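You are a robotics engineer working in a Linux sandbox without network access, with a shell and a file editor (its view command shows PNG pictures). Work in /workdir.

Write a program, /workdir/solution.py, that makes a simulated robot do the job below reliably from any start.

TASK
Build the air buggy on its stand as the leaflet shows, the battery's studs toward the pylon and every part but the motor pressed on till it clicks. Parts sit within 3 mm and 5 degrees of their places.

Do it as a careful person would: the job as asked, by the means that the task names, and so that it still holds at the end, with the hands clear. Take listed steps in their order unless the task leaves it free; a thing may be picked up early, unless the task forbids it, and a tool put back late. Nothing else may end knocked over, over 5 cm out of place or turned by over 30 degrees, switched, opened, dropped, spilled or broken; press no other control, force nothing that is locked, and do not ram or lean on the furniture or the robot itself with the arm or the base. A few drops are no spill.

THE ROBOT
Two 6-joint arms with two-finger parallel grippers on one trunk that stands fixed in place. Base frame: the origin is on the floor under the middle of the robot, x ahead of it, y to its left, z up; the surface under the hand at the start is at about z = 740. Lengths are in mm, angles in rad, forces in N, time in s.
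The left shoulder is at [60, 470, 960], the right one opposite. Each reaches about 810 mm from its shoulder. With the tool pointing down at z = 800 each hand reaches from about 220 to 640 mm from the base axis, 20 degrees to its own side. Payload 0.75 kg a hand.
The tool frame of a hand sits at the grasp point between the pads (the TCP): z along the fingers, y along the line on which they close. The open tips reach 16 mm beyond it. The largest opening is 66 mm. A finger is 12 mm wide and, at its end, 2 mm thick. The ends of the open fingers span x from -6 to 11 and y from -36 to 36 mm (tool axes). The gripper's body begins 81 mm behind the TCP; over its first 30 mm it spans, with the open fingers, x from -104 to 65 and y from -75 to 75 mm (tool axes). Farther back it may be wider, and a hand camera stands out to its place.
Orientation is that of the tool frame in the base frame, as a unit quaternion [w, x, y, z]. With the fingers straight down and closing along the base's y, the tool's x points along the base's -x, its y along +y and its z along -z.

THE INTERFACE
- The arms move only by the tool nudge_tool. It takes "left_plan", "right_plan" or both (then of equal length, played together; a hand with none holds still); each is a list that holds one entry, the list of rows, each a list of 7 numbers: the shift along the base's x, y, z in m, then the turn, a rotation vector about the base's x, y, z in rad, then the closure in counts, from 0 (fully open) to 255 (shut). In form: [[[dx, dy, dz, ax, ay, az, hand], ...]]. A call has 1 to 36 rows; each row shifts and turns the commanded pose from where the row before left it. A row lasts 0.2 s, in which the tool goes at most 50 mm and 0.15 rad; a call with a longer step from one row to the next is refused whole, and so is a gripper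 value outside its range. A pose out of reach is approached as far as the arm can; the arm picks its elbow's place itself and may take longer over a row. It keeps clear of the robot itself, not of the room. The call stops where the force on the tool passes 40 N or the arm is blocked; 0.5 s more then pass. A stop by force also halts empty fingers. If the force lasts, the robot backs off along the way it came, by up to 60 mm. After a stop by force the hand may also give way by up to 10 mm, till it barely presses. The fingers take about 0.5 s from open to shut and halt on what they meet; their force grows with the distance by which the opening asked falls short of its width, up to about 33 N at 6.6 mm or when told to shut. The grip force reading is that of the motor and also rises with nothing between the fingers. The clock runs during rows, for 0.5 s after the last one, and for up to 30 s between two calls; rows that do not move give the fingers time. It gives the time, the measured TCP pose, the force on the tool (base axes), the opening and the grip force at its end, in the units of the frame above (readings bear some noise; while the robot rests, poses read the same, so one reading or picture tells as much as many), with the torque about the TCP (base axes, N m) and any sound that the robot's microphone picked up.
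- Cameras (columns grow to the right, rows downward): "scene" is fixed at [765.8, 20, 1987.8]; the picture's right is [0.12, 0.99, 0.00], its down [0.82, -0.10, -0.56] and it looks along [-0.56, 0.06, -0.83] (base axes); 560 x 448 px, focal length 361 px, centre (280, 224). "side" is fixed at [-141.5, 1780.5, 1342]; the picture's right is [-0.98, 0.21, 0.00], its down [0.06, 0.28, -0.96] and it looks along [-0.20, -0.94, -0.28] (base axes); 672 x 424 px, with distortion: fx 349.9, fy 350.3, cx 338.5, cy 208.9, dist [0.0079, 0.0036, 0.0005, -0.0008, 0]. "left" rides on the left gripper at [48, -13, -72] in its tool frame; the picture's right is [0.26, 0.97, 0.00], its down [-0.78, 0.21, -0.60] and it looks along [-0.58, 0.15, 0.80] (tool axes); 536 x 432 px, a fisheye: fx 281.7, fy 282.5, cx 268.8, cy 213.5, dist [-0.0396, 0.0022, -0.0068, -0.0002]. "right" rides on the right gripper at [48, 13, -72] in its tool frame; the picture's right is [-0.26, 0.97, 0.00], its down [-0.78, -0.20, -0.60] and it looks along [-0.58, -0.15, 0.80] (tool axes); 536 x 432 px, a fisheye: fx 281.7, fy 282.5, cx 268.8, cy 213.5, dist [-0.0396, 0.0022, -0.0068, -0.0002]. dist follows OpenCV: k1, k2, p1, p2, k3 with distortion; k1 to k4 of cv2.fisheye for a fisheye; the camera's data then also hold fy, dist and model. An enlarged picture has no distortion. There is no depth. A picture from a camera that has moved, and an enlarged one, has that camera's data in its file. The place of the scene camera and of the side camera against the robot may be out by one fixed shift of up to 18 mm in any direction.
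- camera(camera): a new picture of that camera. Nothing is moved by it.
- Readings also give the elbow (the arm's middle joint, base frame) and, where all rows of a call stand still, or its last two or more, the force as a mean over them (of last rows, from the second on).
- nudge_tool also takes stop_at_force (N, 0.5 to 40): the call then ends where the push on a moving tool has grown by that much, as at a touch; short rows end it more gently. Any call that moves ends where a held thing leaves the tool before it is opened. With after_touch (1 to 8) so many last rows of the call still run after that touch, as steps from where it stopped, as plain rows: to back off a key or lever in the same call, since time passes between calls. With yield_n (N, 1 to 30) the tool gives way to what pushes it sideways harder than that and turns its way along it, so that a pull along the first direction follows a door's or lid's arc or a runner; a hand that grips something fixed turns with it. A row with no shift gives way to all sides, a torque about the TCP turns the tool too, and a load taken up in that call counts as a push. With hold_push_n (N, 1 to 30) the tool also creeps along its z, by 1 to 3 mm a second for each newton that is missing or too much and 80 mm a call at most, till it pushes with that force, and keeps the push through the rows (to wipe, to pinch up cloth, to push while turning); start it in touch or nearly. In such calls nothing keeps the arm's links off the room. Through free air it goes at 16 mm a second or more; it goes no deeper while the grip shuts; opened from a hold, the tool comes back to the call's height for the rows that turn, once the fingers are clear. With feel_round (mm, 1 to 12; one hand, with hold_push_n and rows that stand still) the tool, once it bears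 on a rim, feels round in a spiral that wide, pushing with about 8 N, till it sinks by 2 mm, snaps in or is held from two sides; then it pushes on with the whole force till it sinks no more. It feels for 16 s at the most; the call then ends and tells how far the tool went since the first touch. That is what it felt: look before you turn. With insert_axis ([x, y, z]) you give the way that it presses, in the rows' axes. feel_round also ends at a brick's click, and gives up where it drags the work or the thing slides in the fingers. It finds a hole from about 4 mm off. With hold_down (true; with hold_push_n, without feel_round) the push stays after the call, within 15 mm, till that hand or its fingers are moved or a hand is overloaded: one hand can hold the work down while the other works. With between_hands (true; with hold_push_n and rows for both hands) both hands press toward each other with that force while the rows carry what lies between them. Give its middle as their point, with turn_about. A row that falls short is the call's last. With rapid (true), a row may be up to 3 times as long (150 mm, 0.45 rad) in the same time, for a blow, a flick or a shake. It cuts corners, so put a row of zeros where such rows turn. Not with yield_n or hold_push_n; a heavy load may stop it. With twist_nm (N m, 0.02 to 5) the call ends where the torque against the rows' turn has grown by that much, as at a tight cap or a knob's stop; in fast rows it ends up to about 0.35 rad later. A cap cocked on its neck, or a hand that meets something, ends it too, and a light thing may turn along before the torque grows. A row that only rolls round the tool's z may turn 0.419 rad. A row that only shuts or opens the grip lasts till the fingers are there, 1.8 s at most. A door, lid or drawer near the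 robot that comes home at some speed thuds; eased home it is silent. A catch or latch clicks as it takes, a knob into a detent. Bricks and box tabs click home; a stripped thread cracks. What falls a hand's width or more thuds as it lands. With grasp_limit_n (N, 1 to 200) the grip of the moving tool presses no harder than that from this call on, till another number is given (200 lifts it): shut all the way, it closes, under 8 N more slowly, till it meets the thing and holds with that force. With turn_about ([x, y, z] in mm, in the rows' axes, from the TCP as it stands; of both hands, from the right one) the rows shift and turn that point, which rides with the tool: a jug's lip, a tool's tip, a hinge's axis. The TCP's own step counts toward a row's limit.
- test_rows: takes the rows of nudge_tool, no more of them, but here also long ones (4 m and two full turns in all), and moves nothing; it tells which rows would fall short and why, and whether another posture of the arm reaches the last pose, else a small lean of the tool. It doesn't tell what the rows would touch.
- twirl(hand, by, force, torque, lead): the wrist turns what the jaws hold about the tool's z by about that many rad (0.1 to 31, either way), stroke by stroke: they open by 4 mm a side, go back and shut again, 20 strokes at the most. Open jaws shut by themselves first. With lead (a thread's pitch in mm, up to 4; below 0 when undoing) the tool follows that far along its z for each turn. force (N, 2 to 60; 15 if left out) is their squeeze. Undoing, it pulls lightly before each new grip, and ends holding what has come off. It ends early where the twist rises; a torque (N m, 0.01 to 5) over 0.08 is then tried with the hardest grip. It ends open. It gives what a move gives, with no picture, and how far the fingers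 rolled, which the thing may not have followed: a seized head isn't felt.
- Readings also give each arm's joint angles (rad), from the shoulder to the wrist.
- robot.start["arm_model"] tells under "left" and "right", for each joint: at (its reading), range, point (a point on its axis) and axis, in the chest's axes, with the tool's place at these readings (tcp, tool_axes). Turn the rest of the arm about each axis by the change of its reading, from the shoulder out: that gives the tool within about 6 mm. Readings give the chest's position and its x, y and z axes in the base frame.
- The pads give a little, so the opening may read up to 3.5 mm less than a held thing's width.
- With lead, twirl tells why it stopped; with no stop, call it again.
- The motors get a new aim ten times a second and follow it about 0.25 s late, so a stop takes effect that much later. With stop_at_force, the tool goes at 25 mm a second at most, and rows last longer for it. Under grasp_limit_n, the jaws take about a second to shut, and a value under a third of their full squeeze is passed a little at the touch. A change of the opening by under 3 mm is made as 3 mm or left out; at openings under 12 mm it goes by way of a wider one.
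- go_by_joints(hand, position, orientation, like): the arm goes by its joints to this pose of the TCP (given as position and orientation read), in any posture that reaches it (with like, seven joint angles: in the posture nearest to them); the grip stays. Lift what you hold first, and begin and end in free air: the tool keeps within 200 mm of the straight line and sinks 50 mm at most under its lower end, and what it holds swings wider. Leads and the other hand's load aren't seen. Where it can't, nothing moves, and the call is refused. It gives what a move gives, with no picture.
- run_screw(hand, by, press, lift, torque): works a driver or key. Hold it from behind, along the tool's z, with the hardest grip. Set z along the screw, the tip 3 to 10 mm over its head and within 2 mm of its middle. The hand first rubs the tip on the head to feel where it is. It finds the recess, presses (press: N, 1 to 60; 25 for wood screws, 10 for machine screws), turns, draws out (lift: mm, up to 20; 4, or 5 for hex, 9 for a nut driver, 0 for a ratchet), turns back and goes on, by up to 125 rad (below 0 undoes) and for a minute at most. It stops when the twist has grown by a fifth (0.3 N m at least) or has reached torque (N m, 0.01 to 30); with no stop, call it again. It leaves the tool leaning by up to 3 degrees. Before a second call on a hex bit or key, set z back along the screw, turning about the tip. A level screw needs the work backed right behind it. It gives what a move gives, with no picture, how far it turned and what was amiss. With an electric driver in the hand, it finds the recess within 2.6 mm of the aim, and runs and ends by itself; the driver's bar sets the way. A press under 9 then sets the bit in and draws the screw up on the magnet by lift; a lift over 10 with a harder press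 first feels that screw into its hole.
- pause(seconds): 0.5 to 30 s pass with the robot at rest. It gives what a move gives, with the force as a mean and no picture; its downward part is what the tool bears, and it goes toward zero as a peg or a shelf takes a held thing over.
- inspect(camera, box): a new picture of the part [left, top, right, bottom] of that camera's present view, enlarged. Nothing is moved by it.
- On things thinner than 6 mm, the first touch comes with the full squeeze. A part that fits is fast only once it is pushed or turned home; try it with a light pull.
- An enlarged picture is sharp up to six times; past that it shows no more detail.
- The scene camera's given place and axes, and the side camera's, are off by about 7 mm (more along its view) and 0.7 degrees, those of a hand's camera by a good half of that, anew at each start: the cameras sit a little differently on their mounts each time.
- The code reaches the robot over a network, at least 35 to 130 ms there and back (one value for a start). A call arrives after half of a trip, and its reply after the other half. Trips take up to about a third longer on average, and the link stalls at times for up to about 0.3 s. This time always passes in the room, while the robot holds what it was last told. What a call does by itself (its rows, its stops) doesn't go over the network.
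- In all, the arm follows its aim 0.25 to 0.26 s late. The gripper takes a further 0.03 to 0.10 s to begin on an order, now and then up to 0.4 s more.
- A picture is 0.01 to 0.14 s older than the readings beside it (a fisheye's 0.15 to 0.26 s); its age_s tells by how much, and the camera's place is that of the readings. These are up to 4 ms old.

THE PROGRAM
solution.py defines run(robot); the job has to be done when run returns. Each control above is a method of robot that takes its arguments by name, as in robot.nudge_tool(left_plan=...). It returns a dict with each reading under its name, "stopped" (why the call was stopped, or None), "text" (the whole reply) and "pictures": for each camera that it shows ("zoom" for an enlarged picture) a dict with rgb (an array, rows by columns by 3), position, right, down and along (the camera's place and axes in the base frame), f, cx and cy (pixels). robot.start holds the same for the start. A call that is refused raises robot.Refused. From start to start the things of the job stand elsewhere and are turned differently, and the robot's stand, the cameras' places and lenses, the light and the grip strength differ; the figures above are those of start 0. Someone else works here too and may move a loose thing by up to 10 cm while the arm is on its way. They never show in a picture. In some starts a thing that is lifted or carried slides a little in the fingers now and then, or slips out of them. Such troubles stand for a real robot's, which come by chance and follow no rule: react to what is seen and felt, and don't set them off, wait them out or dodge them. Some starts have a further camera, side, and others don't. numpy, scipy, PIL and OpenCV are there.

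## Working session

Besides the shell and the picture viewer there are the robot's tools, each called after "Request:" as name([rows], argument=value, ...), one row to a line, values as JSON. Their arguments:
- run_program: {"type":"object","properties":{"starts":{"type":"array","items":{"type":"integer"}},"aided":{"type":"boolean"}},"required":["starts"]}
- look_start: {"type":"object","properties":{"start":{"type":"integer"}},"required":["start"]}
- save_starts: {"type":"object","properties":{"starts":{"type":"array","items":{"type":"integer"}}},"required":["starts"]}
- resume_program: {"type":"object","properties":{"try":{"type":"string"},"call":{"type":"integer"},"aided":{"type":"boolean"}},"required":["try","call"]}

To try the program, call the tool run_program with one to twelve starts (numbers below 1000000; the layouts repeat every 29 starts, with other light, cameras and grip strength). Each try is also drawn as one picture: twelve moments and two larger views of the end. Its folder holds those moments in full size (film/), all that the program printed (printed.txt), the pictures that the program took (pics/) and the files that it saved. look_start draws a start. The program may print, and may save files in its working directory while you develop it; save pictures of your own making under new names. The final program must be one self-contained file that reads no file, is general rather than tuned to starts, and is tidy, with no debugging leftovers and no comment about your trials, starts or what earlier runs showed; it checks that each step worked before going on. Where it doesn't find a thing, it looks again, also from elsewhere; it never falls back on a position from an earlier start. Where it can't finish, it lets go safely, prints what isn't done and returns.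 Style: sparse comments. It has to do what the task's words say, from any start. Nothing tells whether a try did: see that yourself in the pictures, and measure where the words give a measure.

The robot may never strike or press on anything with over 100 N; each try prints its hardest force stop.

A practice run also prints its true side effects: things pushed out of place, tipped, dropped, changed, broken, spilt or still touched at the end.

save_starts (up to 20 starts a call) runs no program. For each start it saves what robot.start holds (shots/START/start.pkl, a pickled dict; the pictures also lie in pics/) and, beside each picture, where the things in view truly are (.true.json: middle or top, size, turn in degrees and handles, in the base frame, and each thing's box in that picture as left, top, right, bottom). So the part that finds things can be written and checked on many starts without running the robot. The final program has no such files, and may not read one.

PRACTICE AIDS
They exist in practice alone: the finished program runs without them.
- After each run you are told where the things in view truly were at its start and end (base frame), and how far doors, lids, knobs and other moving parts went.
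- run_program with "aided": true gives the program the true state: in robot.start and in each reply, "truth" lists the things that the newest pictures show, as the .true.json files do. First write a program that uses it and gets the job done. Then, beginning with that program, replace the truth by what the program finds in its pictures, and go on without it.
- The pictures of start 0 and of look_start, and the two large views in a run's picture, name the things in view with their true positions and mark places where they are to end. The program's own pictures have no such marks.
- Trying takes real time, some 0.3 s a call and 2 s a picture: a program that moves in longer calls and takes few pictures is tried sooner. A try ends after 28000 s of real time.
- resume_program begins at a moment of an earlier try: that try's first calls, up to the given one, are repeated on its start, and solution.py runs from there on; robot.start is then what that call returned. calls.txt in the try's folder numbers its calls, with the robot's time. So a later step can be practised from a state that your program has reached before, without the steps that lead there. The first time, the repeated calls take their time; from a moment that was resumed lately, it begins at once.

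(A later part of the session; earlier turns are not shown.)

Request:
run_program(starts=[38,40,41,44,45,47,48,50,51,52,53,54])

```text
start 38: the program ran to its end; ended at 1718 s after 1016 calls; force stops 0; side effects: none; picture: runs/034_start38/film.png
truly, at the start (base frame, mm): buggy motor middle [450.0, -130.0, 780.0], turned 0.0 degrees; buggy wheel middle [335.0, 277.0, 786.0], turned -90.0 degrees; buggy wheel middle [335.0, 201.0, 786.0], turned -90.0 degrees; buggy wheel middle [397.0, 277.0, 786.0], turned -90.0 degrees; buggy wheel middle [397.0, 201.0, 786.0], turned -90.0 degrees; motor pylon middle [520.0, -140.0, 791.0], turned -90.0 degrees; motor clamp middle [450.0, -215.0, 773.0], turned -90.0 degrees; buggy propeller middle [520.0, -220.0, 785.0], turned -90.0 degrees; purple block battery middle [375.0, -145.0, 774.0], turned -90.0 degrees; buggy cab middle [500.0, 240.0, 788.0], turned -90.0 degrees; roof beacon middle [385.0, -225.0, 783.0], turned -90.0 degrees; buggy switch middle [315.0, -140.0, 780.0], turned -90.0 degrees; buggy bumper middle [320.0, -215.0, 772.0], turned 0.0 degrees; rear right axle middle [398.0, 83.0, 787.0], turned to 0.0 degrees (shut 0.0, open 360.0); buggy chassis middle [430.0, 18.0, 795.0], turned -90.0 degrees; front right axle middle [398.0, -33.0, 787.0], turned to 0.0 degrees (shut 0.0, open 360.0)
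truly, at the end (base frame, mm): buggy motor middle [429.0, 91.0, 852.0], turned 0.0 degrees; buggy wheel middle [466.0, -34.0, 787.0], turned 90.0 degrees; buggy wheel middle [393.0, 82.0, 787.0], turned 90.0 degrees; buggy wheel middle [393.0, -34.0, 787.0], turned -90.0 degrees; buggy wheel middle [466.0, 82.0, 787.0], turned -90.0 degrees; motor pylon middle [430.0, 86.0, 824.0], turned -90.0 degrees; motor clamp middle [430.0, 86.0, 855.0], turned 90.0 degrees; buggy propeller middle [426.0, 108.0, 848.0], turned -180.0 degrees; purple block battery middle [430.0, 24.0, 806.0], turned -91.0 degrees; buggy cab middle [430.0, 24.0, 821.0], turned -90.0 degrees; roof beacon middle [430.0, 35.0, 851.0], turned 123.0 degrees; buggy switch middle [430.0, -30.0, 812.0], turned 90.0 degrees; buggy bumper middle [430.0, -65.0, 804.0], turned 90.0 degrees; rear right axle middle [397.0, 82.0, 787.0], turned to -22.9 degrees (shut 0.0, open 360.0)
truly, parts that move: rear right axle turns from 0 (shut) to 360 (open) degrees: 0 at the start, -23.4 to 0 on the way, -22.9 at the end; front right axle turns from 0 (shut) to 360 (open) degrees: 0 at the start, 0 to 16.1 on the way, 14.4 at the end; front left axle turns from 0 (shut) to 360 (open) degrees: -0 at the start, -9.5 to -0 on the way, -5.5 at the end; rear left axle turns from 0 (shut) to 360 (open) degrees: -0 at the start, -0 to 8.5 on the way, 6.7 at the end

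start 40: the program ran to its end; ended at 2477 s after 1292 calls; force stops 0; side effects: none; picture: runs/034_start40/film.png
truly, at the start (base frame, mm): buggy motor middle [450.0, -180.0, 780.0], turned 0.0 degrees; buggy wheel middle [335.0, 227.0, 786.0], turned -90.0 degrees; buggy wheel middle [335.0, 151.0, 786.0], turned -90.0 degrees; buggy wheel middle [397.0, 227.0, 786.0], turned -90.0 degrees; buggy wheel middle [397.0, 151.0, 786.0], turned -90.0 degrees; motor pylon middle [520.0, -190.0, 791.0], turned -90.0 degrees; motor clamp middle [450.0, -265.0, 773.0], turned -90.0 degrees; buggy propeller middle [520.0, -270.0, 785.0], turned -90.0 degrees; purple block battery middle [375.0, -195.0, 774.0], turned -90.0 degrees; buggy cab middle [500.0, 190.0, 788.0], turned -90.0 degrees; roof beacon middle [385.0, -275.0, 783.0], turned -90.0 degrees; buggy switch middle [315.0, -190.0, 780.0], turned -90.0 degrees; buggy bumper middle [320.0, -265.0, 772.0], turned 0.0 degrees; rear right axle middle [398.0, 33.0, 787.0], turned to 0.0 degrees (shut 0.0, open 360.0); rear left axle middle [462.0, 33.0, 787.0], turned to -0.0 degrees (shut 0.0, open 360.0); buggy chassis middle [430.0, -32.0, 795.0], turned -90.0 degrees
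truly, at the end (base frame, mm): buggy motor middle [450.0, -180.0, 780.0], turned 0.0 degrees; buggy wheel middle [394.0, -82.0, 787.0], turned -90.0 degrees; buggy wheel middle [394.0, 34.0, 787.0], turned 90.0 degrees; buggy wheel middle [467.0, -82.0, 787.0], turned 90.0 degrees; buggy wheel middle [467.0, 34.0, 787.0], turned -90.0 degrees; motor pylon middle [520.0, -190.0, 791.0], turned -90.0 degrees; motor clamp middle [450.0, -265.0, 773.0], turned -90.0 degrees; buggy propeller middle [520.0, -270.0, 785.0], turned -90.0 degrees; purple block battery middle [430.0, -24.0, 806.0], turned -89.0 degrees; buggy cab middle [430.0, -24.0, 821.0], turned -90.0 degrees; roof beacon middle [385.0, -275.0, 783.0], turned -90.0 degrees; buggy switch middle [430.0, -78.0, 812.0], turned -90.0 degrees; buggy bumper middle [320.0, -265.0, 772.0], turned 0.0 degrees; front right axle middle [398.0, -82.0, 787.0], turned to 6.3 degrees (shut 0.0, open 360.0)
truly, parts that move: rear right axle turns from 0 (shut) to 360 (open) degrees: 0 at the start, -1.4 to 9 on the way, 7.8 at the end; rear left axle turns from 0 (shut) to 360 (open) degrees: -0 at the start, -2.3 to 9.5 on the way, 8.5 at the end; front right axle turns from 0 (shut) to 360 (open) degrees: 0 at the start, -0.3 to 7 on the way, 6.3 at the end; front left axle turns from 0 (shut) to 360 (open) degrees: -0 at the start, -0 to 25.7 on the way, 13.1 at the end
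Stopped because the bumper is not where it was. Not fitted: bumper, pylon, motor, clamp, propeller, beacon

start 41: the program ran to its end; ended at 1849 s after 1020 calls; force stops 0; side effects: none; picture: runs/034_start41/film.png
truly, at the start (base frame, mm): buggy motor middle [450.0, -130.0, 780.0], turned 0.0 degrees; buggy wheel middle [335.0, 277.0, 786.0], turned -90.0 degrees; buggy wheel middle [335.0, 201.0, 786.0], turned -90.0 degrees; buggy wheel middle [397.0, 277.0, 786.0], turned -90.0 degrees; buggy wheel middle [397.0, 201.0, 786.0], turned -90.0 degrees; motor pylon middle [520.0, -140.0, 791.0], turned -90.0 degrees; motor clamp middle [450.0, -215.0, 773.0], turned -90.0 degrees; buggy propeller middle [520.0, -220.0, 785.0], turned -90.0 degrees; purple block battery middle [375.0, -145.0, 774.0], turned -90.0 degrees; buggy cab middle [500.0, 240.0, 788.0], turned -90.0 degrees; roof beacon middle [385.0, -225.0, 783.0], turned -90.0 degrees; buggy switch middle [315.0, -140.0, 780.0], turned -90.0 degrees; buggy bumper middle [320.0, -215.0, 772.0], turned 0.0 degrees; rear right axle middle [398.0, 83.0, 787.0], turned to 0.0 degrees (shut 0.0, open 360.0); rear left axle middle [462.0, 83.0, 787.0], turned to -0.0 degrees (shut 0.0, open 360.0); front right axle middle [398.0, -33.0, 787.0], turned to 0.0 degrees (shut 0.0, open 360.0)
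truly, at the end (base frame, mm): buggy motor middle [430.0, 91.0, 852.0], turned 0.0 degrees; buggy wheel middle [466.0, -33.0, 787.0], turned 90.0 degrees; buggy wheel middle [393.0, 83.0, 787.0], turned 90.0 degrees; buggy wheel middle [393.0, -33.0, 787.0], turned -90.0 degrees; buggy wheel middle [466.0, 83.0, 787.0], turned -90.0 degrees; motor pylon middle [430.0, 87.0, 824.0], turned -91.0 degrees; motor clamp middle [430.0, 87.0, 855.0], turned 90.0 degrees; buggy propeller middle [427.0, 109.0, 847.0], turned 180.0 degrees; purple block battery middle [430.0, 25.0, 806.0], turned -90.0 degrees; buggy cab middle [430.0, 25.0, 821.0], turned -90.0 degrees; roof beacon middle [430.0, 36.0, 851.0], turned 146.0 degrees; buggy switch middle [430.0, -29.0, 812.0], turned 90.0 degrees; buggy bumper middle [430.0, -64.0, 804.0], turned 90.0 degrees; rear right axle middle [397.0, 83.0, 787.0], turned to -11.6 degrees (shut 0.0, open 360.0)
truly, parts that move: rear right axle turns from 0 (shut) to 360 (open) degrees: 0 at the start, -12.2 to 0 on the way, -11.6 at the end; rear left axle turns from 0 (shut) to 360 (open) degrees: -0 at the start, -0 to 6.5 on the way, 4.4 at the end; front right axle turns from 0 (shut) to 360 (open) degrees: 0 at the start, 0 to 8.5 on the way, 8.5 at the end; front left axle turns from 0 (shut) to 360 (open) degrees: -0 at the start, -4 to 7.6 on the way, 7.1 at the end

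start 44: the program ran to its end; ended at 4888 s after 2991 calls; force stops 2, the hardest at 40 N; side effects: none; picture: runs/034_start44/film.png
truly, at the start (base frame, mm): buggy motor middle [450.0, -80.0, 780.0], turned 0.0 degrees; buggy wheel middle [335.0, 327.0, 786.0], turned -90.0 degrees; buggy wheel middle [335.0, 251.0, 786.0], turned -90.0 degrees; buggy wheel middle [397.0, 327.0, 786.0], turned -90.0 degrees; buggy wheel middle [397.0, 251.0, 786.0], turned -90.0 degrees; motor pylon middle [520.0, -90.0, 791.0], turned -90.0 degrees; motor clamp middle [450.0, -165.0, 773.0], turned -90.0 degrees; buggy propeller middle [520.0, -170.0, 785.0], turned -90.0 degrees; purple block battery middle [375.0, -95.0, 774.0], turned -90.0 degrees; buggy cab middle [500.0, 290.0, 788.0], turned -90.0 degrees; roof beacon middle [385.0, -175.0, 783.0], turned -90.0 degrees; buggy switch middle [315.0, -90.0, 780.0], turned -90.0 degrees; buggy bumper middle [320.0, -165.0, 772.0], turned 0.0 degrees; rear right axle middle [398.0, 133.0, 787.0], turned to 0.0 degrees (shut 0.0, open 360.0); buggy chassis middle [430.0, 68.0, 795.0], turned -90.0 degrees; air buggy board middle [425.0, 75.0, 768.0], turned -90.0 degrees
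truly, at the end (base frame, mm): buggy motor middle [449.0, -77.0, 780.0], turned 0.0 degrees; buggy wheel middle [394.0, 138.0, 787.0], turned -91.0 degrees; buggy wheel middle [392.0, 22.0, 787.0], turned 89.0 degrees; buggy wheel middle [465.0, 20.0, 787.0], turned 89.0 degrees; buggy wheel middle [467.0, 136.0, 787.0], turned -91.0 degrees; motor pylon middle [520.0, -87.0, 791.0], turned -90.0 degrees; motor clamp middle [449.0, -162.0, 773.0], turned -90.0 degrees; buggy propeller middle [519.0, -167.0, 785.0], turned -90.0 degrees; purple block battery middle [430.0, 79.0, 806.0], turned -91.0 degrees; buggy cab middle [430.0, 79.0, 821.0], turned -91.0 degrees; buggy switch middle [428.0, 25.0, 812.0], turned -91.0 degrees; buggy bumper middle [319.0, -161.0, 772.0], turned 0.0 degrees; rear right axle middle [398.0, 137.0, 787.0], turned to -3.7 degrees (shut 0.0, open 360.0); buggy chassis middle [430.0, 72.0, 795.0], turned -91.0 degrees
truly, parts that move: rear right axle turns from 0 (shut) to 360 (open) degrees: 0 at the start, -3.8 to 1.5 on the way, -3.7 at the end; front right axle turns from 0 (shut) to 360 (open) degrees: 0 at the start, -2.8 to 0.4 on the way, -2.8 at the end; front left axle turns from 0 (shut) to 360 (open) degrees: -0 at the start, -49.1 to -0 on the way, -48.9 at the end; rear left axle turns from 0 (shut) to 360 (open) degrees: -0 at the start, -0 to 10.1 on the way, 8.6 at the end
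Stopped because the bumper does not get to its place. Not fitted: bumper, pylon, motor, clamp, propeller, beacon

start 45: the program ran to its end; ended at 1255 s after 679 calls; force stops 0; side effects: none; picture: runs/034_start45/film.png
truly, at the start (base frame, mm): buggy motor middle [450.0, -230.0, 780.0], turned 0.0 degrees; buggy wheel middle [335.0, 177.0, 786.0], turned -90.0 degrees; buggy wheel middle [335.0, 101.0, 786.0], turned -90.0 degrees; buggy wheel middle [397.0, 177.0, 786.0], turned -90.0 degrees; buggy wheel middle [397.0, 101.0, 786.0], turned -90.0 degrees; motor pylon middle [520.0, -240.0, 791.0], turned -90.0 degrees; motor clamp middle [450.0, -315.0, 773.0], turned -90.0 degrees; buggy propeller middle [520.0, -320.0, 785.0], turned -90.0 degrees; purple block battery middle [375.0, -245.0, 774.0], turned -90.0 degrees; buggy cab middle [500.0, 140.0, 788.0], turned -90.0 degrees; roof beacon middle [385.0, -325.0, 783.0], turned -90.0 degrees; buggy switch middle [315.0, -240.0, 780.0], turned -90.0 degrees; buggy bumper middle [320.0, -315.0, 772.0], turned 0.0 degrees; rear right axle middle [398.0, -17.0, 787.0], turned to 0.0 degrees (shut 0.0, open 360.0); buggy chassis middle [430.0, -81.0, 795.0], turned -90.0 degrees; air buggy board middle [425.0, -75.0, 768.0], turned -90.0 degrees
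truly, at the end (base frame, mm): buggy motor middle [450.0, -230.0, 780.0], turned 0.0 degrees; buggy wheel middle [394.0, -133.0, 787.0], turned -89.0 degrees; buggy wheel middle [468.0, -132.0, 787.0], turned -89.0 degrees; buggy wheel middle [393.0, -17.0, 787.0], turned -89.0 degrees; buggy wheel middle [466.0, -16.0, 787.0], turned -89.0 degrees; motor pylon middle [520.0, -240.0, 791.0], turned -90.0 degrees; motor clamp middle [450.0, -315.0, 773.0], turned -90.0 degrees; buggy propeller middle [520.0, -319.0, 785.0], turned -90.0 degrees; purple block battery middle [430.0, -74.0, 806.0], turned -89.0 degrees; buggy cab middle [430.0, -74.0, 821.0], turned -89.0 degrees; roof beacon middle [385.0, -325.0, 783.0], turned -90.0 degrees; buggy switch middle [431.0, -128.0, 812.0], turned -89.0 degrees; buggy bumper middle [320.0, -315.0, 772.0], turned 0.0 degrees; front right axle middle [399.0, -133.0, 787.0], turned to -8.5 degrees (shut 0.0, open 360.0); buggy chassis middle [430.0, -81.0, 795.0], turned -89.0 degrees
truly, parts that move: rear right axle turns from 0 (shut) to 360 (open) degrees: 0 at the start, -1 to 10.8 on the way, 9.9 at the end; front right axle turns from 0 (shut) to 360 (open) degrees: 0 at the start, -10.7 to 0 on the way, -8.5 at the end; front left axle turns from 0 (shut) to 360 (open) degrees: -0 at the start, -1.2 to 4.1 on the way, 4.1 at the end; rear left axle turns from 0 (shut) to 360 (open) degrees: -0 at the start, -7.1 to -0 on the way, -6.8 at the end
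Stopped because the left hand has no room to hold the work. Not fitted: bumper, pylon, motor, clamp, propeller, beacon

start 47: the program ran to its end; ended at 1860 s after 1044 calls; force stops 0; side effects: none; picture: runs/034_start47/film.png
truly, at the start (base frame, mm): buggy motor middle [500.0, -280.0, 780.0], turned 0.0 degrees; buggy wheel middle [385.0, 127.0, 786.0], turned -90.0 degrees; buggy wheel middle [385.0, 51.0, 786.0], turned -90.0 degrees; buggy wheel middle [447.0, 127.0, 786.0], turned -90.0 degrees; buggy wheel middle [447.0, 51.0, 786.0], turned -90.0 degrees; motor pylon middle [570.0, -290.0, 791.0], turned -90.0 degrees; motor clamp middle [500.0, -365.0, 773.0], turned -90.0 degrees; buggy propeller middle [570.0, -370.0, 785.0], turned -90.0 degrees; purple block battery middle [425.0, -295.0, 774.0], turned -90.0 degrees; buggy cab middle [550.0, 90.0, 788.0], turned -90.0 degrees; roof beacon middle [435.0, -375.0, 783.0], turned -90.0 degrees; buggy switch middle [365.0, -290.0, 780.0], turned -90.0 degrees; buggy bumper middle [370.0, -365.0, 772.0], turned 0.0 degrees; rear right axle middle [448.0, -67.0, 787.0], turned to 0.0 degrees (shut 0.0, open 360.0); buggy chassis middle [480.0, -131.0, 795.0], turned -90.0 degrees; front right axle middle [448.0, -183.0, 787.0], turned to 0.0 degrees (shut 0.0, open 360.0)
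truly, at the end (base frame, mm): buggy motor middle [480.0, -60.0, 852.0], turned -1.0 degrees; buggy wheel middle [443.0, -184.0, 787.0], turned -90.0 degrees; buggy wheel middle [516.0, -184.0, 787.0], turned -90.0 degrees; buggy wheel middle [444.0, -68.0, 787.0], turned -90.0 degrees; buggy wheel middle [517.0, -68.0, 787.0], turned -90.0 degrees; motor pylon middle [480.0, -64.0, 824.0], turned -91.0 degrees; motor clamp middle [480.0, -64.0, 855.0], turned 90.0 degrees; buggy propeller middle [478.0, -42.0, 848.0], turned 179.0 degrees; purple block battery middle [480.0, -126.0, 806.0], turned -90.0 degrees; buggy cab middle [480.0, -126.0, 821.0], turned -91.0 degrees; roof beacon middle [480.0, -115.0, 851.0], turned -135.0 degrees; buggy switch middle [480.0, -180.0, 812.0], turned -90.0 degrees; buggy bumper middle [480.0, -215.0, 804.0], turned -90.0 degrees; front right axle middle [447.0, -184.0, 787.0], turned to 1.2 degrees (shut 0.0, open 360.0); buggy chassis middle [480.0, -133.0, 795.0], turned -90.0 degrees
truly, parts that move: rear right axle turns from 0 (shut) to 360 (open) degrees: 0 at the start, -6.5 to 1.1 on the way, -5.1 at the end; front right axle turns from 0 (shut) to 360 (open) degrees: 0 at the start, -0.4 to 3.4 on the way, 1.2 at the end; rear left axle turns from 0 (shut) to 360 (open) degrees: -0 at the start, -0 to 23 on the way, 22.2 at the end; front left axle turns from 0 (shut) to 360 (open) degrees: -0 at the start, -3.1 to 2.4 on the way, 1.8 at the end

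start 48: the program ran to its end; ended at 2197 s after 1201 calls; force stops 0; side effects: none; picture: runs/034_start48/film.png
truly, at the start (base frame, mm): buggy motor middle [450.0, -230.0, 780.0], turned 0.0 degrees; buggy wheel middle [335.0, 177.0, 786.0], turned -90.0 degrees; buggy wheel middle [335.0, 101.0, 786.0], turned -90.0 degrees; buggy wheel middle [397.0, 177.0, 786.0], turned -90.0 degrees; buggy wheel middle [397.0, 101.0, 786.0], turned -90.0 degrees; motor pylon middle [520.0, -240.0, 791.0], turned -90.0 degrees; motor clamp middle [450.0, -315.0, 773.0], turned -90.0 degrees; buggy propeller middle [520.0, -320.0, 785.0], turned -90.0 degrees; purple block battery middle [375.0, -245.0, 774.0], turned -90.0 degrees; buggy cab middle [500.0, 140.0, 788.0], turned -90.0 degrees; roof beacon middle [385.0, -325.0, 783.0], turned -90.0 degrees; buggy switch middle [315.0, -240.0, 780.0], turned -90.0 degrees; buggy bumper middle [320.0, -315.0, 772.0], turned 0.0 degrees; buggy chassis middle [430.0, -82.0, 795.0], turned -90.0 degrees; front right axle middle [398.0, -133.0, 787.0], turned to 0.0 degrees (shut 0.0, open 360.0); air buggy board middle [425.0, -75.0, 768.0], turned -90.0 degrees
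truly, at the end (base frame, mm): buggy motor middle [450.0, -230.0, 780.0], turned 0.0 degrees; buggy wheel middle [393.0, -132.0, 787.0], turned -90.0 degrees; buggy wheel middle [467.0, -132.0, 787.0], turned -90.0 degrees; buggy wheel middle [393.0, -16.0, 787.0], turned -90.0 degrees; buggy wheel middle [467.0, -16.0, 787.0], turned -90.0 degrees; motor pylon middle [520.0, -240.0, 791.0], turned -90.0 degrees; motor clamp middle [450.0, -315.0, 773.0], turned -90.0 degrees; buggy propeller middle [520.0, -319.0, 785.0], turned -90.0 degrees; purple block battery middle [430.0, -74.0, 806.0], turned -90.0 degrees; buggy cab middle [430.0, -74.0, 821.0], turned -90.0 degrees; roof beacon middle [385.0, -325.0, 783.0], turned -90.0 degrees; buggy switch middle [430.0, -128.0, 812.0], turned -89.0 degrees; buggy bumper middle [320.0, -315.0, 772.0], turned 0.0 degrees; front right axle middle [398.0, -132.0, 787.0], turned to 1.7 degrees (shut 0.0, open 360.0); buggy chassis middle [430.0, -81.0, 795.0], turned -90.0 degrees
truly, parts that move: front right axle turns from 0 (shut) to 360 (open) degrees: 0 at the start, 0 to 2.6 on the way, 1.7 at the end; rear right axle turns from 0 (shut) to 360 (open) degrees: 0 at the start, 0 to 13.8 on the way, 13.2 at the end; front left axle turns from 0 (shut) to 360 (open) degrees: -0 at the start, -6.1 to 2.4 on the way, 2.3 at the end; rear left axle turns from 0 (shut) to 360 (open) degrees: -0 at the start, -11.8 to -0 on the way, -7.5 at the end
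Stopped because the left hand has no room to hold the work. Not fitted: bumper, pylon, motor, clamp, propeller, beacon

start 50: the program ran to its end; ended at 1656 s after 970 calls; force stops 0; side effects: none; picture: runs/034_start50/film.png
truly, at the start (base frame, mm): buggy motor middle [450.0, -130.0, 780.0], turned 0.0 degrees; buggy wheel middle [335.0, 277.0, 786.0], turned -90.0 degrees; buggy wheel middle [335.0, 201.0, 786.0], turned -90.0 degrees; buggy wheel middle [397.0, 277.0, 786.0], turned -90.0 degrees; buggy wheel middle [397.0, 201.0, 786.0], turned -90.0 degrees; motor pylon middle [520.0, -140.0, 791.0], turned -90.0 degrees; motor clamp middle [450.0, -215.0, 773.0], turned -90.0 degrees; buggy propeller middle [520.0, -220.0, 785.0], turned -90.0 degrees; purple block battery middle [375.0, -145.0, 774.0], turned -90.0 degrees; buggy cab middle [500.0, 240.0, 788.0], turned -90.0 degrees; roof beacon middle [385.0, -225.0, 783.0], turned -90.0 degrees; buggy switch middle [315.0, -140.0, 780.0], turned -90.0 degrees; buggy bumper middle [320.0, -215.0, 772.0], turned 0.0 degrees; front right axle middle [398.0, -33.0, 787.0], turned to 0.0 degrees (shut 0.0, open 360.0); buggy chassis middle [430.0, 18.0, 795.0], turned -90.0 degrees; rear right axle middle [398.0, 83.0, 787.0], turned to 0.0 degrees (shut 0.0, open 360.0)
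truly, at the end (base frame, mm): buggy motor middle [430.0, 91.0, 852.0], turned 0.0 degrees; buggy wheel middle [466.0, -34.0, 787.0], turned 90.0 degrees; buggy wheel middle [393.0, 82.0, 787.0], turned 90.0 degrees; buggy wheel middle [393.0, -34.0, 787.0], turned -90.0 degrees; buggy wheel middle [466.0, 82.0, 787.0], turned -90.0 degrees; motor pylon middle [430.0, 86.0, 824.0], turned -90.0 degrees; motor clamp middle [430.0, 86.0, 855.0], turned 90.0 degrees; buggy propeller middle [427.0, 108.0, 848.0], turned 180.0 degrees; purple block battery middle [430.0, 24.0, 806.0], turned -90.0 degrees; buggy cab middle [430.0, 24.0, 821.0], turned -90.0 degrees; roof beacon middle [430.0, 35.0, 851.0], turned 63.0 degrees; buggy switch middle [430.0, -30.0, 812.0], turned 90.0 degrees; buggy bumper middle [430.0, -65.0, 804.0], turned 90.0 degrees
truly, parts that move: front right axle turns from 0 (shut) to 360 (open) degrees: 0 at the start, -1.2 to 8.9 on the way, 8.4 at the end; rear right axle turns from 0 (shut) to 360 (open) degrees: 0 at the start, -9.9 to 0 on the way, -7.2 at the end; front left axle turns from 0 (shut) to 360 (open) degrees: -0 at the start, -13.6 to 0.3 on the way, -5.5 at the end; rear left axle turns from 0 (shut) to 360 (open) degrees: -0 at the start, -4.3 to 7.6 on the way, 5.5 at the end

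start 51: the program ran to its end; ended at 1351 s after 692 calls; force stops 0; side effects: none; picture: runs/034_start51/film.png
truly, at the start (base frame, mm): buggy motor middle [450.0, -130.0, 780.0], turned 0.0 degrees; buggy wheel middle [335.0, 277.0, 786.0], turned -90.0 degrees; buggy wheel middle [335.0, 201.0, 786.0], turned -90.0 degrees; buggy wheel middle [397.0, 277.0, 786.0], turned -90.0 degrees; buggy wheel middle [397.0, 201.0, 786.0], turned -90.0 degrees; motor pylon middle [520.0, -140.0, 791.0], turned -90.0 degrees; motor clamp middle [450.0, -215.0, 773.0], turned -90.0 degrees; buggy propeller middle [520.0, -220.0, 785.0], turned -90.0 degrees; purple block battery middle [375.0, -145.0, 774.0], turned -90.0 degrees; buggy cab middle [500.0, 240.0, 788.0], turned -90.0 degrees; roof beacon middle [385.0, -225.0, 783.0], turned -90.0 degrees; buggy switch middle [315.0, -140.0, 780.0], turned -90.0 degrees; buggy bumper middle [320.0, -215.0, 772.0], turned 0.0 degrees; front right axle middle [398.0, -33.0, 787.0], turned to 0.0 degrees (shut 0.0, open 360.0); buggy chassis middle [430.0, 18.0, 795.0], turned -90.0 degrees; rear right axle middle [398.0, 83.0, 787.0], turned to 0.0 degrees (shut 0.0, open 360.0)
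truly, at the end (base frame, mm): buggy motor middle [450.0, -130.0, 780.0], turned 0.0 degrees; buggy wheel middle [467.0, -32.0, 787.0], turned 90.0 degrees; buggy wheel middle [394.0, -32.0, 787.0], turned 90.0 degrees; buggy wheel middle [394.0, 84.0, 787.0], turned -90.0 degrees; buggy wheel middle [467.0, 84.0, 787.0], turned -90.0 degrees; motor pylon middle [520.0, -140.0, 791.0], turned -90.0 degrees; motor clamp middle [450.0, -215.0, 773.0], turned -90.0 degrees; buggy propeller middle [520.0, -220.0, 785.0], turned -90.0 degrees; purple block battery middle [430.0, 26.0, 806.0], turned -91.0 degrees; buggy cab middle [430.0, 26.0, 821.0], turned -90.0 degrees; roof beacon middle [385.0, -225.0, 783.0], turned -90.0 degrees; buggy switch middle [430.0, -28.0, 812.0], turned 90.0 degrees; buggy bumper middle [320.0, -215.0, 772.0], turned 0.0 degrees
truly, parts that move: front right axle turns from 0 (shut) to 360 (open) degrees: 0 at the start, -1.9 to 21.9 on the way, 21.5 at the end; rear right axle turns from 0 (shut) to 360 (open) degrees: 0 at the start, -36.7 to 0 on the way, -36.7 at the end; front left axle turns from 0 (shut) to 360 (open) degrees: -0 at the start, -0.2 to 13.8 on the way, 8.6 at the end; rear left axle turns from 0 (shut) to 360 (open) degrees: -0 at the start, -13.6 to -0 on the way, -13.6 at the end
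Stopped because the left hand has no room to hold the work. Not fitted: bumper, pylon, motor, clamp, propeller, beacon

start 52: the program ran to its end; ended at 1656 s after 998 calls; force stops 0; side effects: none; picture: runs/034_start52/film.png
truly, at the start (base frame, mm): buggy motor middle [450.0, -230.0, 780.0], turned 0.0 degrees; buggy wheel middle [335.0, 177.0, 786.0], turned -90.0 degrees; buggy wheel middle [335.0, 101.0, 786.0], turned -90.0 degrees; buggy wheel middle [397.0, 177.0, 786.0], turned -90.0 degrees; buggy wheel middle [397.0, 101.0, 786.0], turned -90.0 degrees; motor pylon middle [520.0, -240.0, 791.0], turned -90.0 degrees; motor clamp middle [450.0, -315.0, 773.0], turned -90.0 degrees; buggy propeller middle [520.0, -320.0, 785.0], turned -90.0 degrees; purple block battery middle [375.0, -245.0, 774.0], turned -90.0 degrees; buggy cab middle [500.0, 140.0, 788.0], turned -90.0 degrees; roof beacon middle [385.0, -325.0, 783.0], turned -90.0 degrees; buggy switch middle [315.0, -240.0, 780.0], turned -90.0 degrees; buggy bumper middle [320.0, -315.0, 772.0], turned 0.0 degrees; rear right axle middle [398.0, -17.0, 787.0], turned to 0.0 degrees (shut 0.0, open 360.0); buggy chassis middle [430.0, -81.0, 795.0], turned -90.0 degrees; front right axle middle [398.0, -133.0, 787.0], turned to 0.0 degrees (shut 0.0, open 360.0)
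truly, at the end (base frame, mm): buggy motor middle [430.0, -9.0, 852.0], turned 0.0 degrees; buggy wheel middle [393.0, -133.0, 787.0], turned -90.0 degrees; buggy wheel middle [466.0, -134.0, 787.0], turned -90.0 degrees; buggy wheel middle [394.0, -17.0, 787.0], turned -90.0 degrees; buggy wheel middle [467.0, -18.0, 787.0], turned -90.0 degrees; motor pylon middle [430.0, -13.0, 824.0], turned -90.0 degrees; motor clamp middle [430.0, -13.0, 855.0], turned 90.0 degrees; buggy propeller middle [428.0, 9.0, 848.0], turned 180.0 degrees; purple block battery middle [430.0, -75.0, 806.0], turned -90.0 degrees; buggy cab middle [430.0, -75.0, 821.0], turned -90.0 degrees; roof beacon middle [430.0, -64.0, 851.0], turned 178.0 degrees; buggy switch middle [430.0, -129.0, 812.0], turned -90.0 degrees; buggy bumper middle [429.0, -164.0, 804.0], turned -90.0 degrees; front right axle middle [397.0, -133.0, 787.0], turned to -8.3 degrees (shut 0.0, open 360.0); buggy chassis middle [430.0, -82.0, 795.0], turned -90.0 degrees
truly, parts that move: rear right axle turns from 0 (shut) to 360 (open) degrees: 0 at the start, -21.6 to 0 on the way, -13.9 at the end; front right axle turns from 0 (shut) to 360 (open) degrees: 0 at the start, -9.7 to 0 on the way, -8.3 at the end; rear left axle turns from 0 (shut) to 360 (open) degrees: -0 at the start, -1.4 to 14.3 on the way, 12.3 at the end; front left axle turns from 0 (shut) to 360 (open) degrees: -0 at the start, -0.1 to 5.3 on the way, 3.8 at the end

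start 53: the program ran to its end; ended at 1645 s after 967 calls; force stops 0; side effects: none; picture: runs/034_start53/film.png
truly, at the start (base frame, mm): buggy motor middle [450.0, -80.0, 780.0], turned 0.0 degrees; buggy wheel middle [335.0, 327.0, 786.0], turned -90.0 degrees; buggy wheel middle [335.0, 251.0, 786.0], turned -90.0 degrees; buggy wheel middle [397.0, 327.0, 786.0], turned -90.0 degrees; buggy wheel middle [397.0, 251.0, 786.0], turned -90.0 degrees; motor pylon middle [520.0, -90.0, 791.0], turned -90.0 degrees; motor clamp middle [450.0, -165.0, 773.0], turned -90.0 degrees; buggy propeller middle [520.0, -170.0, 785.0], turned -90.0 degrees; purple block battery middle [375.0, -95.0, 774.0], turned -90.0 degrees; buggy cab middle [500.0, 290.0, 788.0], turned -90.0 degrees; roof beacon middle [385.0, -175.0, 783.0], turned -90.0 degrees; buggy switch middle [315.0, -90.0, 780.0], turned -90.0 degrees; buggy bumper middle [320.0, -165.0, 772.0], turned 0.0 degrees; front right axle middle [398.0, 17.0, 787.0], turned to 0.0 degrees (shut 0.0, open 360.0); buggy chassis middle [430.0, 68.0, 795.0], turned -90.0 degrees; air buggy board middle [425.0, 75.0, 768.0], turned -90.0 degrees
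truly, at the end (base frame, mm): buggy motor middle [429.0, 141.0, 852.0], turned 0.0 degrees; buggy wheel middle [393.0, 133.0, 787.0], turned -90.0 degrees; buggy wheel middle [393.0, 17.0, 787.0], turned 90.0 degrees; buggy wheel middle [466.0, 17.0, 787.0], turned 90.0 degrees; buggy wheel middle [466.0, 133.0, 787.0], turned -90.0 degrees; motor pylon middle [430.0, 137.0, 824.0], turned -90.0 degrees; motor clamp middle [430.0, 137.0, 855.0], turned -90.0 degrees; buggy propeller middle [426.0, 159.0, 848.0], turned 180.0 degrees; purple block battery middle [430.0, 75.0, 806.0], turned -90.0 degrees; buggy cab middle [430.0, 75.0, 821.0], turned -90.0 degrees; roof beacon middle [430.0, 86.0, 851.0], turned 93.0 degrees; buggy switch middle [430.0, 21.0, 812.0], turned -90.0 degrees; buggy bumper middle [430.0, -14.0, 804.0], turned 90.0 degrees; buggy chassis middle [430.0, 68.0, 795.0], turned -90.0 degrees
truly, parts that move: front right axle turns from 0 (shut) to 360 (open) degrees: 0 at the start, -10.8 to 2.1 on the way, -1.9 at the end; rear right axle turns from 0 (shut) to 360 (open) degrees: 0 at the start, -4.5 to 0 on the way, -1.8 at the end; front left axle turns from 0 (shut) to 360 (open) degrees: -0 at the start, -24 to -0 on the way, -22.4 at the end; rear left axle turns from 0 (shut) to 360 (open) degrees: -0 at the start, -0 to 10.1 on the way, 7.8 at the end

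start 54: the program ran to its end; ended at 1205 s after 678 calls; force stops 0; side effects: none; picture: runs/034_start54/film.png
truly, at the start (base frame, mm): buggy motor middle [500.0, -130.0, 780.0], turned 0.0 degrees; buggy wheel middle [385.0, 277.0, 786.0], turned -90.0 degrees; buggy wheel middle [385.0, 201.0, 786.0], turned -90.0 degrees; buggy wheel middle [447.0, 277.0, 786.0], turned -90.0 degrees; buggy wheel middle [447.0, 201.0, 786.0], turned -90.0 degrees; motor pylon middle [570.0, -140.0, 791.0], turned -90.0 degrees; motor clamp middle [500.0, -215.0, 773.0], turned -90.0 degrees; buggy propeller middle [570.0, -220.0, 785.0], turned -90.0 degrees; purple block battery middle [425.0, -145.0, 774.0], turned -90.0 degrees; buggy cab middle [550.0, 240.0, 788.0], turned -90.0 degrees; roof beacon middle [435.0, -225.0, 783.0], turned -90.0 degrees; buggy switch middle [365.0, -140.0, 780.0], turned -90.0 degrees; buggy bumper middle [370.0, -215.0, 772.0], turned 0.0 degrees; buggy chassis middle [480.0, 18.0, 795.0], turned -90.0 degrees; air buggy board middle [475.0, 25.0, 768.0], turned -90.0 degrees
truly, at the end (base frame, mm): buggy motor middle [500.0, -130.0, 780.0], turned 0.0 degrees; buggy wheel middle [516.0, -32.0, 787.0], turned 90.0 degrees; buggy wheel middle [443.0, -32.0, 787.0], turned 90.0 degrees; buggy wheel middle [443.0, 84.0, 787.0], turned -90.0 degrees; buggy wheel middle [516.0, 84.0, 787.0], turned -90.0 degrees; motor pylon middle [570.0, -140.0, 791.0], turned -90.0 degrees; motor clamp middle [500.0, -215.0, 773.0], turned -90.0 degrees; buggy propeller middle [570.0, -220.0, 785.0], turned -90.0 degrees; purple block battery middle [480.0, 26.0, 806.0], turned -91.0 degrees; buggy cab middle [480.0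, 26.0, 821.0], turned -90.0 degrees; roof beacon middle [435.0, -225.0, 783.0], turned -90.0 degrees; buggy switch middle [480.0, -28.0, 812.0], turned 90.0 degrees; buggy bumper middle [370.0, -215.0, 772.0], turned 0.0 degrees
truly, parts that move: front right axle turns from 0 (shut) to 360 (open) degrees: 0 at the start, 0 to 15.5 on the way, 15.2 at the end; front left axle turns from 0 (shut) to 360 (open) degrees: -0 at the start, -0 to 8.9 on the way, 8.3 at the end; rear right axle turns from 0 (shut) to 360 (open) degrees: 0 at the start, -8.7 to 18 on the way, -8.7 at the end; rear left axle turns from 0 (shut) to 360 (open) degrees: -0 at the start, -8.3 to 7.2 on the way, 6.1 at the end
Stopped because the left hand has no room to hold the work. Not fitted: bumper, pylon, motor, clamp, propeller, beacon
```

```bash
cd /workdir; cat odd.py | head -30; for s in 45 40 44; do echo == $s; awk '/CHECKPOINT.*bumper/{f=1} f' runs/034_start$s/log.txt | grep -v -E "chain|\] (in|bear) " | cut -c1-190 | head -32; done
```

```text
import sys,glob,re,numpy as np
for r in sys.argv[1:]:
  for f in sorted(glob.glob(f'/workdir/runs/{r}*/log.txt')):
    out=[]
    for l in open(f):
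        l=re.sub(r' +',' ',l.strip()); m=re.match(r'\[(\d+) p(\d+) \d+s\] (.*)',l)
        if not m: continue
        t=m[3]; V=[np.array(v.split(),float) for v in re.findall(r'\[([-\d. e+]+)\]',t)]
        bad=('TROUBLE' in t or 'GAVE' in t or 'lost' in t or (t.startswith('TEXT') and t!='TEXT heard: snap') or (t.startswith('missing') and '[]' not in t)
             or t.startswith(('part','held','loose')) and (np.linalg.norm(V[0][:3])>2.6 or np.linalg.norm(V[0][3:])>4 or float(t.split()[2])<.55)
             or t.startswith('buggy') and (np.linalg.norm(V[0][:3])>2.5 or np.linalg.norm(V[0][3:])>2.5 or float(t.split()[1])<.5)
             or t.startswith('home') and (np.linalg.norm(V[0][:3])>1.8 or np.linalg.norm(V[0][3:])>3))
        if bad: out.append(f'{m[1]}/p{m[2]} '+t.replace('[ ','[')[:110])
    print('==',f.split('/')[-2],len(out)); 
    for o in out[:int(__import__('os').environ.get('N',12))]: print('  ',o)
== 45
[603 p224 675s] CHECKPOINT 603 bumper
[603 p224 684s] drag bumper [ 0. 40.  0.] [10.17 -4.26 21.4 ]
[612 p224 693s] steady left 15.00 [ 1.27 -0.38  4.22 -0.35 -0.06  0.23] [ 1.6 -1.   9.1]
[613 p224 694s] dragging [-1.24  0.42 -4.19] [ 2.8 -7.6  6.3]
[614 p224 694s] dragging [-1.22  0.61 -4.2 ] [ 2.1 -7.4  6.4]
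[615 p224 695s] dragging [-1.12  0.52 -4.29] [ 2.  -6.6  6.2]
[616 p224 696s] dragging [-1.15  0.75 -4.24] [ 2.2 -7.6  6.7]
[617 p224 696s] dragging [-1.15  0.94 -4.25] [ 0.8 -6.   6.3]
[618 p224 697s] dragging [-1.01  1.05 -4.25] [ 1.5 -6.1  6.5]
[619 p224 698s] dragging [-1.11  1.32 -4.26] [ 0.1 -6.4  6.5]
[620 p224 698s] dragging [-1.03  1.54 -4.26] [ 1.7 -7.   7.6]
[621 p224 699s] dragging [-1.03  1.64 -4.27] [ 1.1 -5.9  6.8]
[622 p224 700s] dragging [-1.03  1.82 -4.28] [ 1.1 -5.9  6.6]
[623 p224 700s] dragging [-0.88  2.11 -4.3 ] [ 0.7 -6.8  6.4]
[624 p224 701s] dragging [-0.88  2.2  -4.3 ] [ 1.  -6.3  6.9]
[625 p224 701s] dragging [-0.9   2.42 -4.26] [ 1.  -6.9  7. ]
[626 p224 702s] dragging [-0.8   2.51 -4.26] [ 1.9 -7.1  6.9]
[627 p224 703s] dragging [-0.71  2.51 -4.26] [ 1.1 -6.2  6.2]
[628 p224 703s] dragging [-0.66  2.62 -4.26] [ 1.4 -6.4  6.9]
[637 p225 713s] review 0.74 [ 0.16  0.31 -0.2   0.02  0.28  0.53]
[645 p228 718s] try bumper 0 24 0.63 [290.16 156.83 751.72] [0.   0.14 0.99]
[645 p231 719s] try bumper 1 96 0.73 [284.58 148.15 759.18] [ 0.04 -1.   -0.07]
[645 p231 719s] found bumper 0.73 [284.58 148.15 759.18] [ 0.04 -1.   -0.07]
[649 p255 721s] examine bumper [0.37 0.37 0.34 0.34 0.34 0.34 0.32 0.32] [292.18 147.62 747.75] [ 0.02 -0.1   0.99]
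[653 p263 725s] examine bumper [0.52 0.52 0.51 0.51 0.5  0.5  0.5  0.5 ] [282.11 150.14 746.97] [-0.    0.23  0.97]
[657 p271 729s] examine bumper [0.63 0.62 0.62 0.6  0.6  0.6  0.6  0.53] [281.61 149.44 747.57] [-0.   -0.37  0.93]
[657 p271 742s] drag bumper [ 0. 40.  0.] False
[657 p271 742s] TROUBLE the left hand has no room to hold the work
[659 p271 756s] drag bumper [ 0. 40.  0.] False
[659 p271 756s] TROUBLE the left hand has no room to hold the work
[661 p271 767s] drag bumper [ 0. 40.  0.] False
[661 p271 767s] TROUBLE the left hand has no room to hold the work
== 40
[662 p208 807s] CHECKPOINT 662 bumper
[662 p208 817s] drag bumper [ 0. 40.  0.] [10.17 -4.26 21.4 ]
[675 p208 825s] steady left 15.00 [-0.21  0.77  3.98  0.08  0.12 -0.19] [0.2 1.1 1.4]
[676 p208 825s] dragging [ 0.04 -0.06 -4.29] [ 0.7 -5.2  8. ]
[677 p208 826s] dragging [ 0.04  0.02 -4.37] [ 0.5 -6.1  9.2]
[678 p208 827s] dragging [ 0.06  0.   -4.41] [ 2.8 -7.1  9.3]
[679 p208 827s] dragging [ 0.09  0.14 -4.26] [-0.7 -4.5  8.8]
[680 p208 828s] dragging [ 0.08  0.28 -4.25] [-1.4 -3.6  6.9]
[681 p208 828s] dragging [ 0.17  0.37 -4.25] [ 0.  -4.2  7.9]
[682 p208 829s] dragging [ 0.17  0.64 -4.17] [-0.4 -3.7  7.8]
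[683 p208 830s] dragging [ 0.29  1.03 -4.17] [-0.8 -3.1  7.9]
[684 p208 831s] dragging [ 0.55  1.51 -4.15] [-1.  -3.9  7.5]
[685 p208 831s] dragging [ 0.64  1.79 -4.16] [-1.7 -2.6  8. ]
[686 p208 832s] dragging [ 0.86  1.99 -4.15] [-1.9 -2.7  7.4]
[687 p208 832s] dragging [ 0.87  1.9  -4.06] [-1.7 -4.3  8.1]
[688 p208 833s] dragging [ 0.87  1.99 -4.06] [-1.3 -3.2  7.5]
[689 p208 834s] dragging [ 0.86  2.08 -4.07] [-1.4 -4.   8. ]
[690 p208 834s] dragging [ 0.95  2.17 -4.07] [-1.2 -3.7  7.8]
[691 p208 835s] dragging [ 0.95  2.27 -4.16] [-0.4 -4.2  7.1]
[699 p209 843s] review 0.78 [ 0.28  0.87  0.43  0.1  -0.32  0.06]
[705 p212 847s] try bumper 0 24 0.52 [286.32 203.12 763.97] [ 0.   -0.13  0.99]
[705 p215 847s] try bumper 1 96 0.60 [288.12 199.08 777.6 ] [-0.   -0.13 -0.99]
[705 p217 850s] try bumper 2 2996 0.69 [299.34 205.33 814.29] [0.15 0.97 0.2 ]
[705 p217 850s] found bumper 0.69 [299.34 205.33 814.29] [0.15 0.97 0.2 ]
[709 p241 854s] examine bumper [0.22 0.22 0.16 0.16 0.15 0.15 0.15 0.15] [283.2  204.04 810.57] [ 0.15 -0.29  0.94]
[727 p273 873s] examine bumper [0.42 0.42 0.4  0.36 0.36 0.36 0.33 0.32] [294.43 205.45 811.89] [0.15 0.98 0.11]
[727 p273 875s] plan bumper 14.49
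[727 p273 875s] do lP11
[731 p274 878s] part bumper 0.62 [-2.04  6.57 -0.35  0.96 -2.76 -0.1 ]
[731 p274 880s] plan bumper 14.56
[731 p274 880s] do lP9
[734 p275 882s] part bumper 0.62 [-1.82  2.28 -0.12  0.3  -2.28  0.01]
== 44
[621 p201 743s] CHECKPOINT 621 bumper
[621 p201 763s] drag bumper [-10.35  38.64   0.  ] [ 9.27 -5.33 21.4 ]
[628 p201 769s] steady left 15.00 [-0.19 -0.41  1.48 -0.18  0.04 -0.07] [ 0.7 -0.6  1.2]
[629 p201 769s] dragging [-0.31  5.63 -2.96] [ 0.5 -1.7  0.5]
[630 p201 769s] dragging [-1.81 10.05 -4.39] [ 2.1 -2.   6. ]
[631 p201 770s] dragging [-1.73 10.23 -4.45] [ 3.7 -5.1  9.9]
[632 p201 771s] dragging [-1.72 10.22 -4.47] [ 3.9 -5.4  8.2]
[633 p201 771s] dragging [-1.74 10.21 -4.5 ] [ 3.1 -5.5  9.6]
[634 p201 772s] dragging [-1.84 10.4  -4.47] [ 3.7 -4.9  9.5]
[635 p201 772s] dragging [-1.93 10.5  -4.48] [ 4.2 -5.7  9.5]
[636 p201 773s] dragging [-1.75 10.54 -4.68] [ 2.5 -6.1  9.1]
[637 p201 774s] dragging [-1.75 10.73 -4.68] [ 3.5 -6.3  9.2]
[638 p201 775s] dragging [-1.75 10.82 -4.68] [ 1.5 -5.8  8.7]
[639 p201 775s] dragging [-1.84 10.92 -4.69] [ 3.2 -5.6  9.1]
[640 p201 776s] dragging [-1.93 11.32 -4.43] [ 2.5 -5.1  9. ]
[641 p201 777s] dragging [-1.92 11.43 -4.43] [ 2.5 -5.2  9.3]
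[642 p201 777s] dragging [-2.02 11.63 -4.38] [ 3.  -4.8  9.1]
[643 p201 778s] dragging [-2.02 11.72 -4.38] [ 3.2 -5.8  8.7]
[644 p201 779s] dragging [-1.77 12.   -4.63] [ 2.9 -6.8  8.6]
[652 p202 785s] review 0.79 [ 0.21  0.62  0.26 -0.09 -0.02 -1.03]
[658 p205 789s] try bumper 0 24 0.72 [286.81 305.88 761.56] [-0.01 -0.26  0.97]
[658 p205 789s] found bumper 0.72 [286.81 305.88 761.56] [-0.01 -0.26  0.97]
[662 p229 794s] examine bumper [0.39 0.39 0.35 0.35 0.33 0.33 0.33 0.33] [287.15 304.73 760.83] [-0.02 -0.29  0.96]
[666 p237 797s] examine bumper [0.5  0.5  0.48 0.48 0.48 0.48 0.47 0.47] [289.35 303.95 763.17] [ 0.   -0.26  0.97]
[670 p245 801s] examine bumper [0.67 0.67 0.65 0.65 0.61 0.61 0.59 0.59] [287.39 301.72 759.63] [ 0.   -0.35  0.94]
[670 p245 817s] drag bumper [-10.35  38.64   0.  ] [ 9.27 -5.33 21.4 ]
[678 p245 826s] steady left 15.00 [ 0.65 -0.04  3.98 -0.08 -0.15 -0.27] [ 0.  -1.1  1.4]
[679 p245 827s] dragging [-2.06  4.18 -5.12] [ 1.8 -3.4 11.3]
[680 p245 828s] dragging [-2.18  4.36 -5.09] [ 2.8 -5.8 11.1]
[681 p245 829s] dragging [-2.2   4.46 -5.08] [ 2.  -5.1 11. ]
[682 p245 829s] dragging [-2.2   4.55 -5.09] [ 1.4 -4.7  9.8]
[683 p245 830s] dragging [-2.3   4.65 -5.27] [ 1.6 -5.  10.5]
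```

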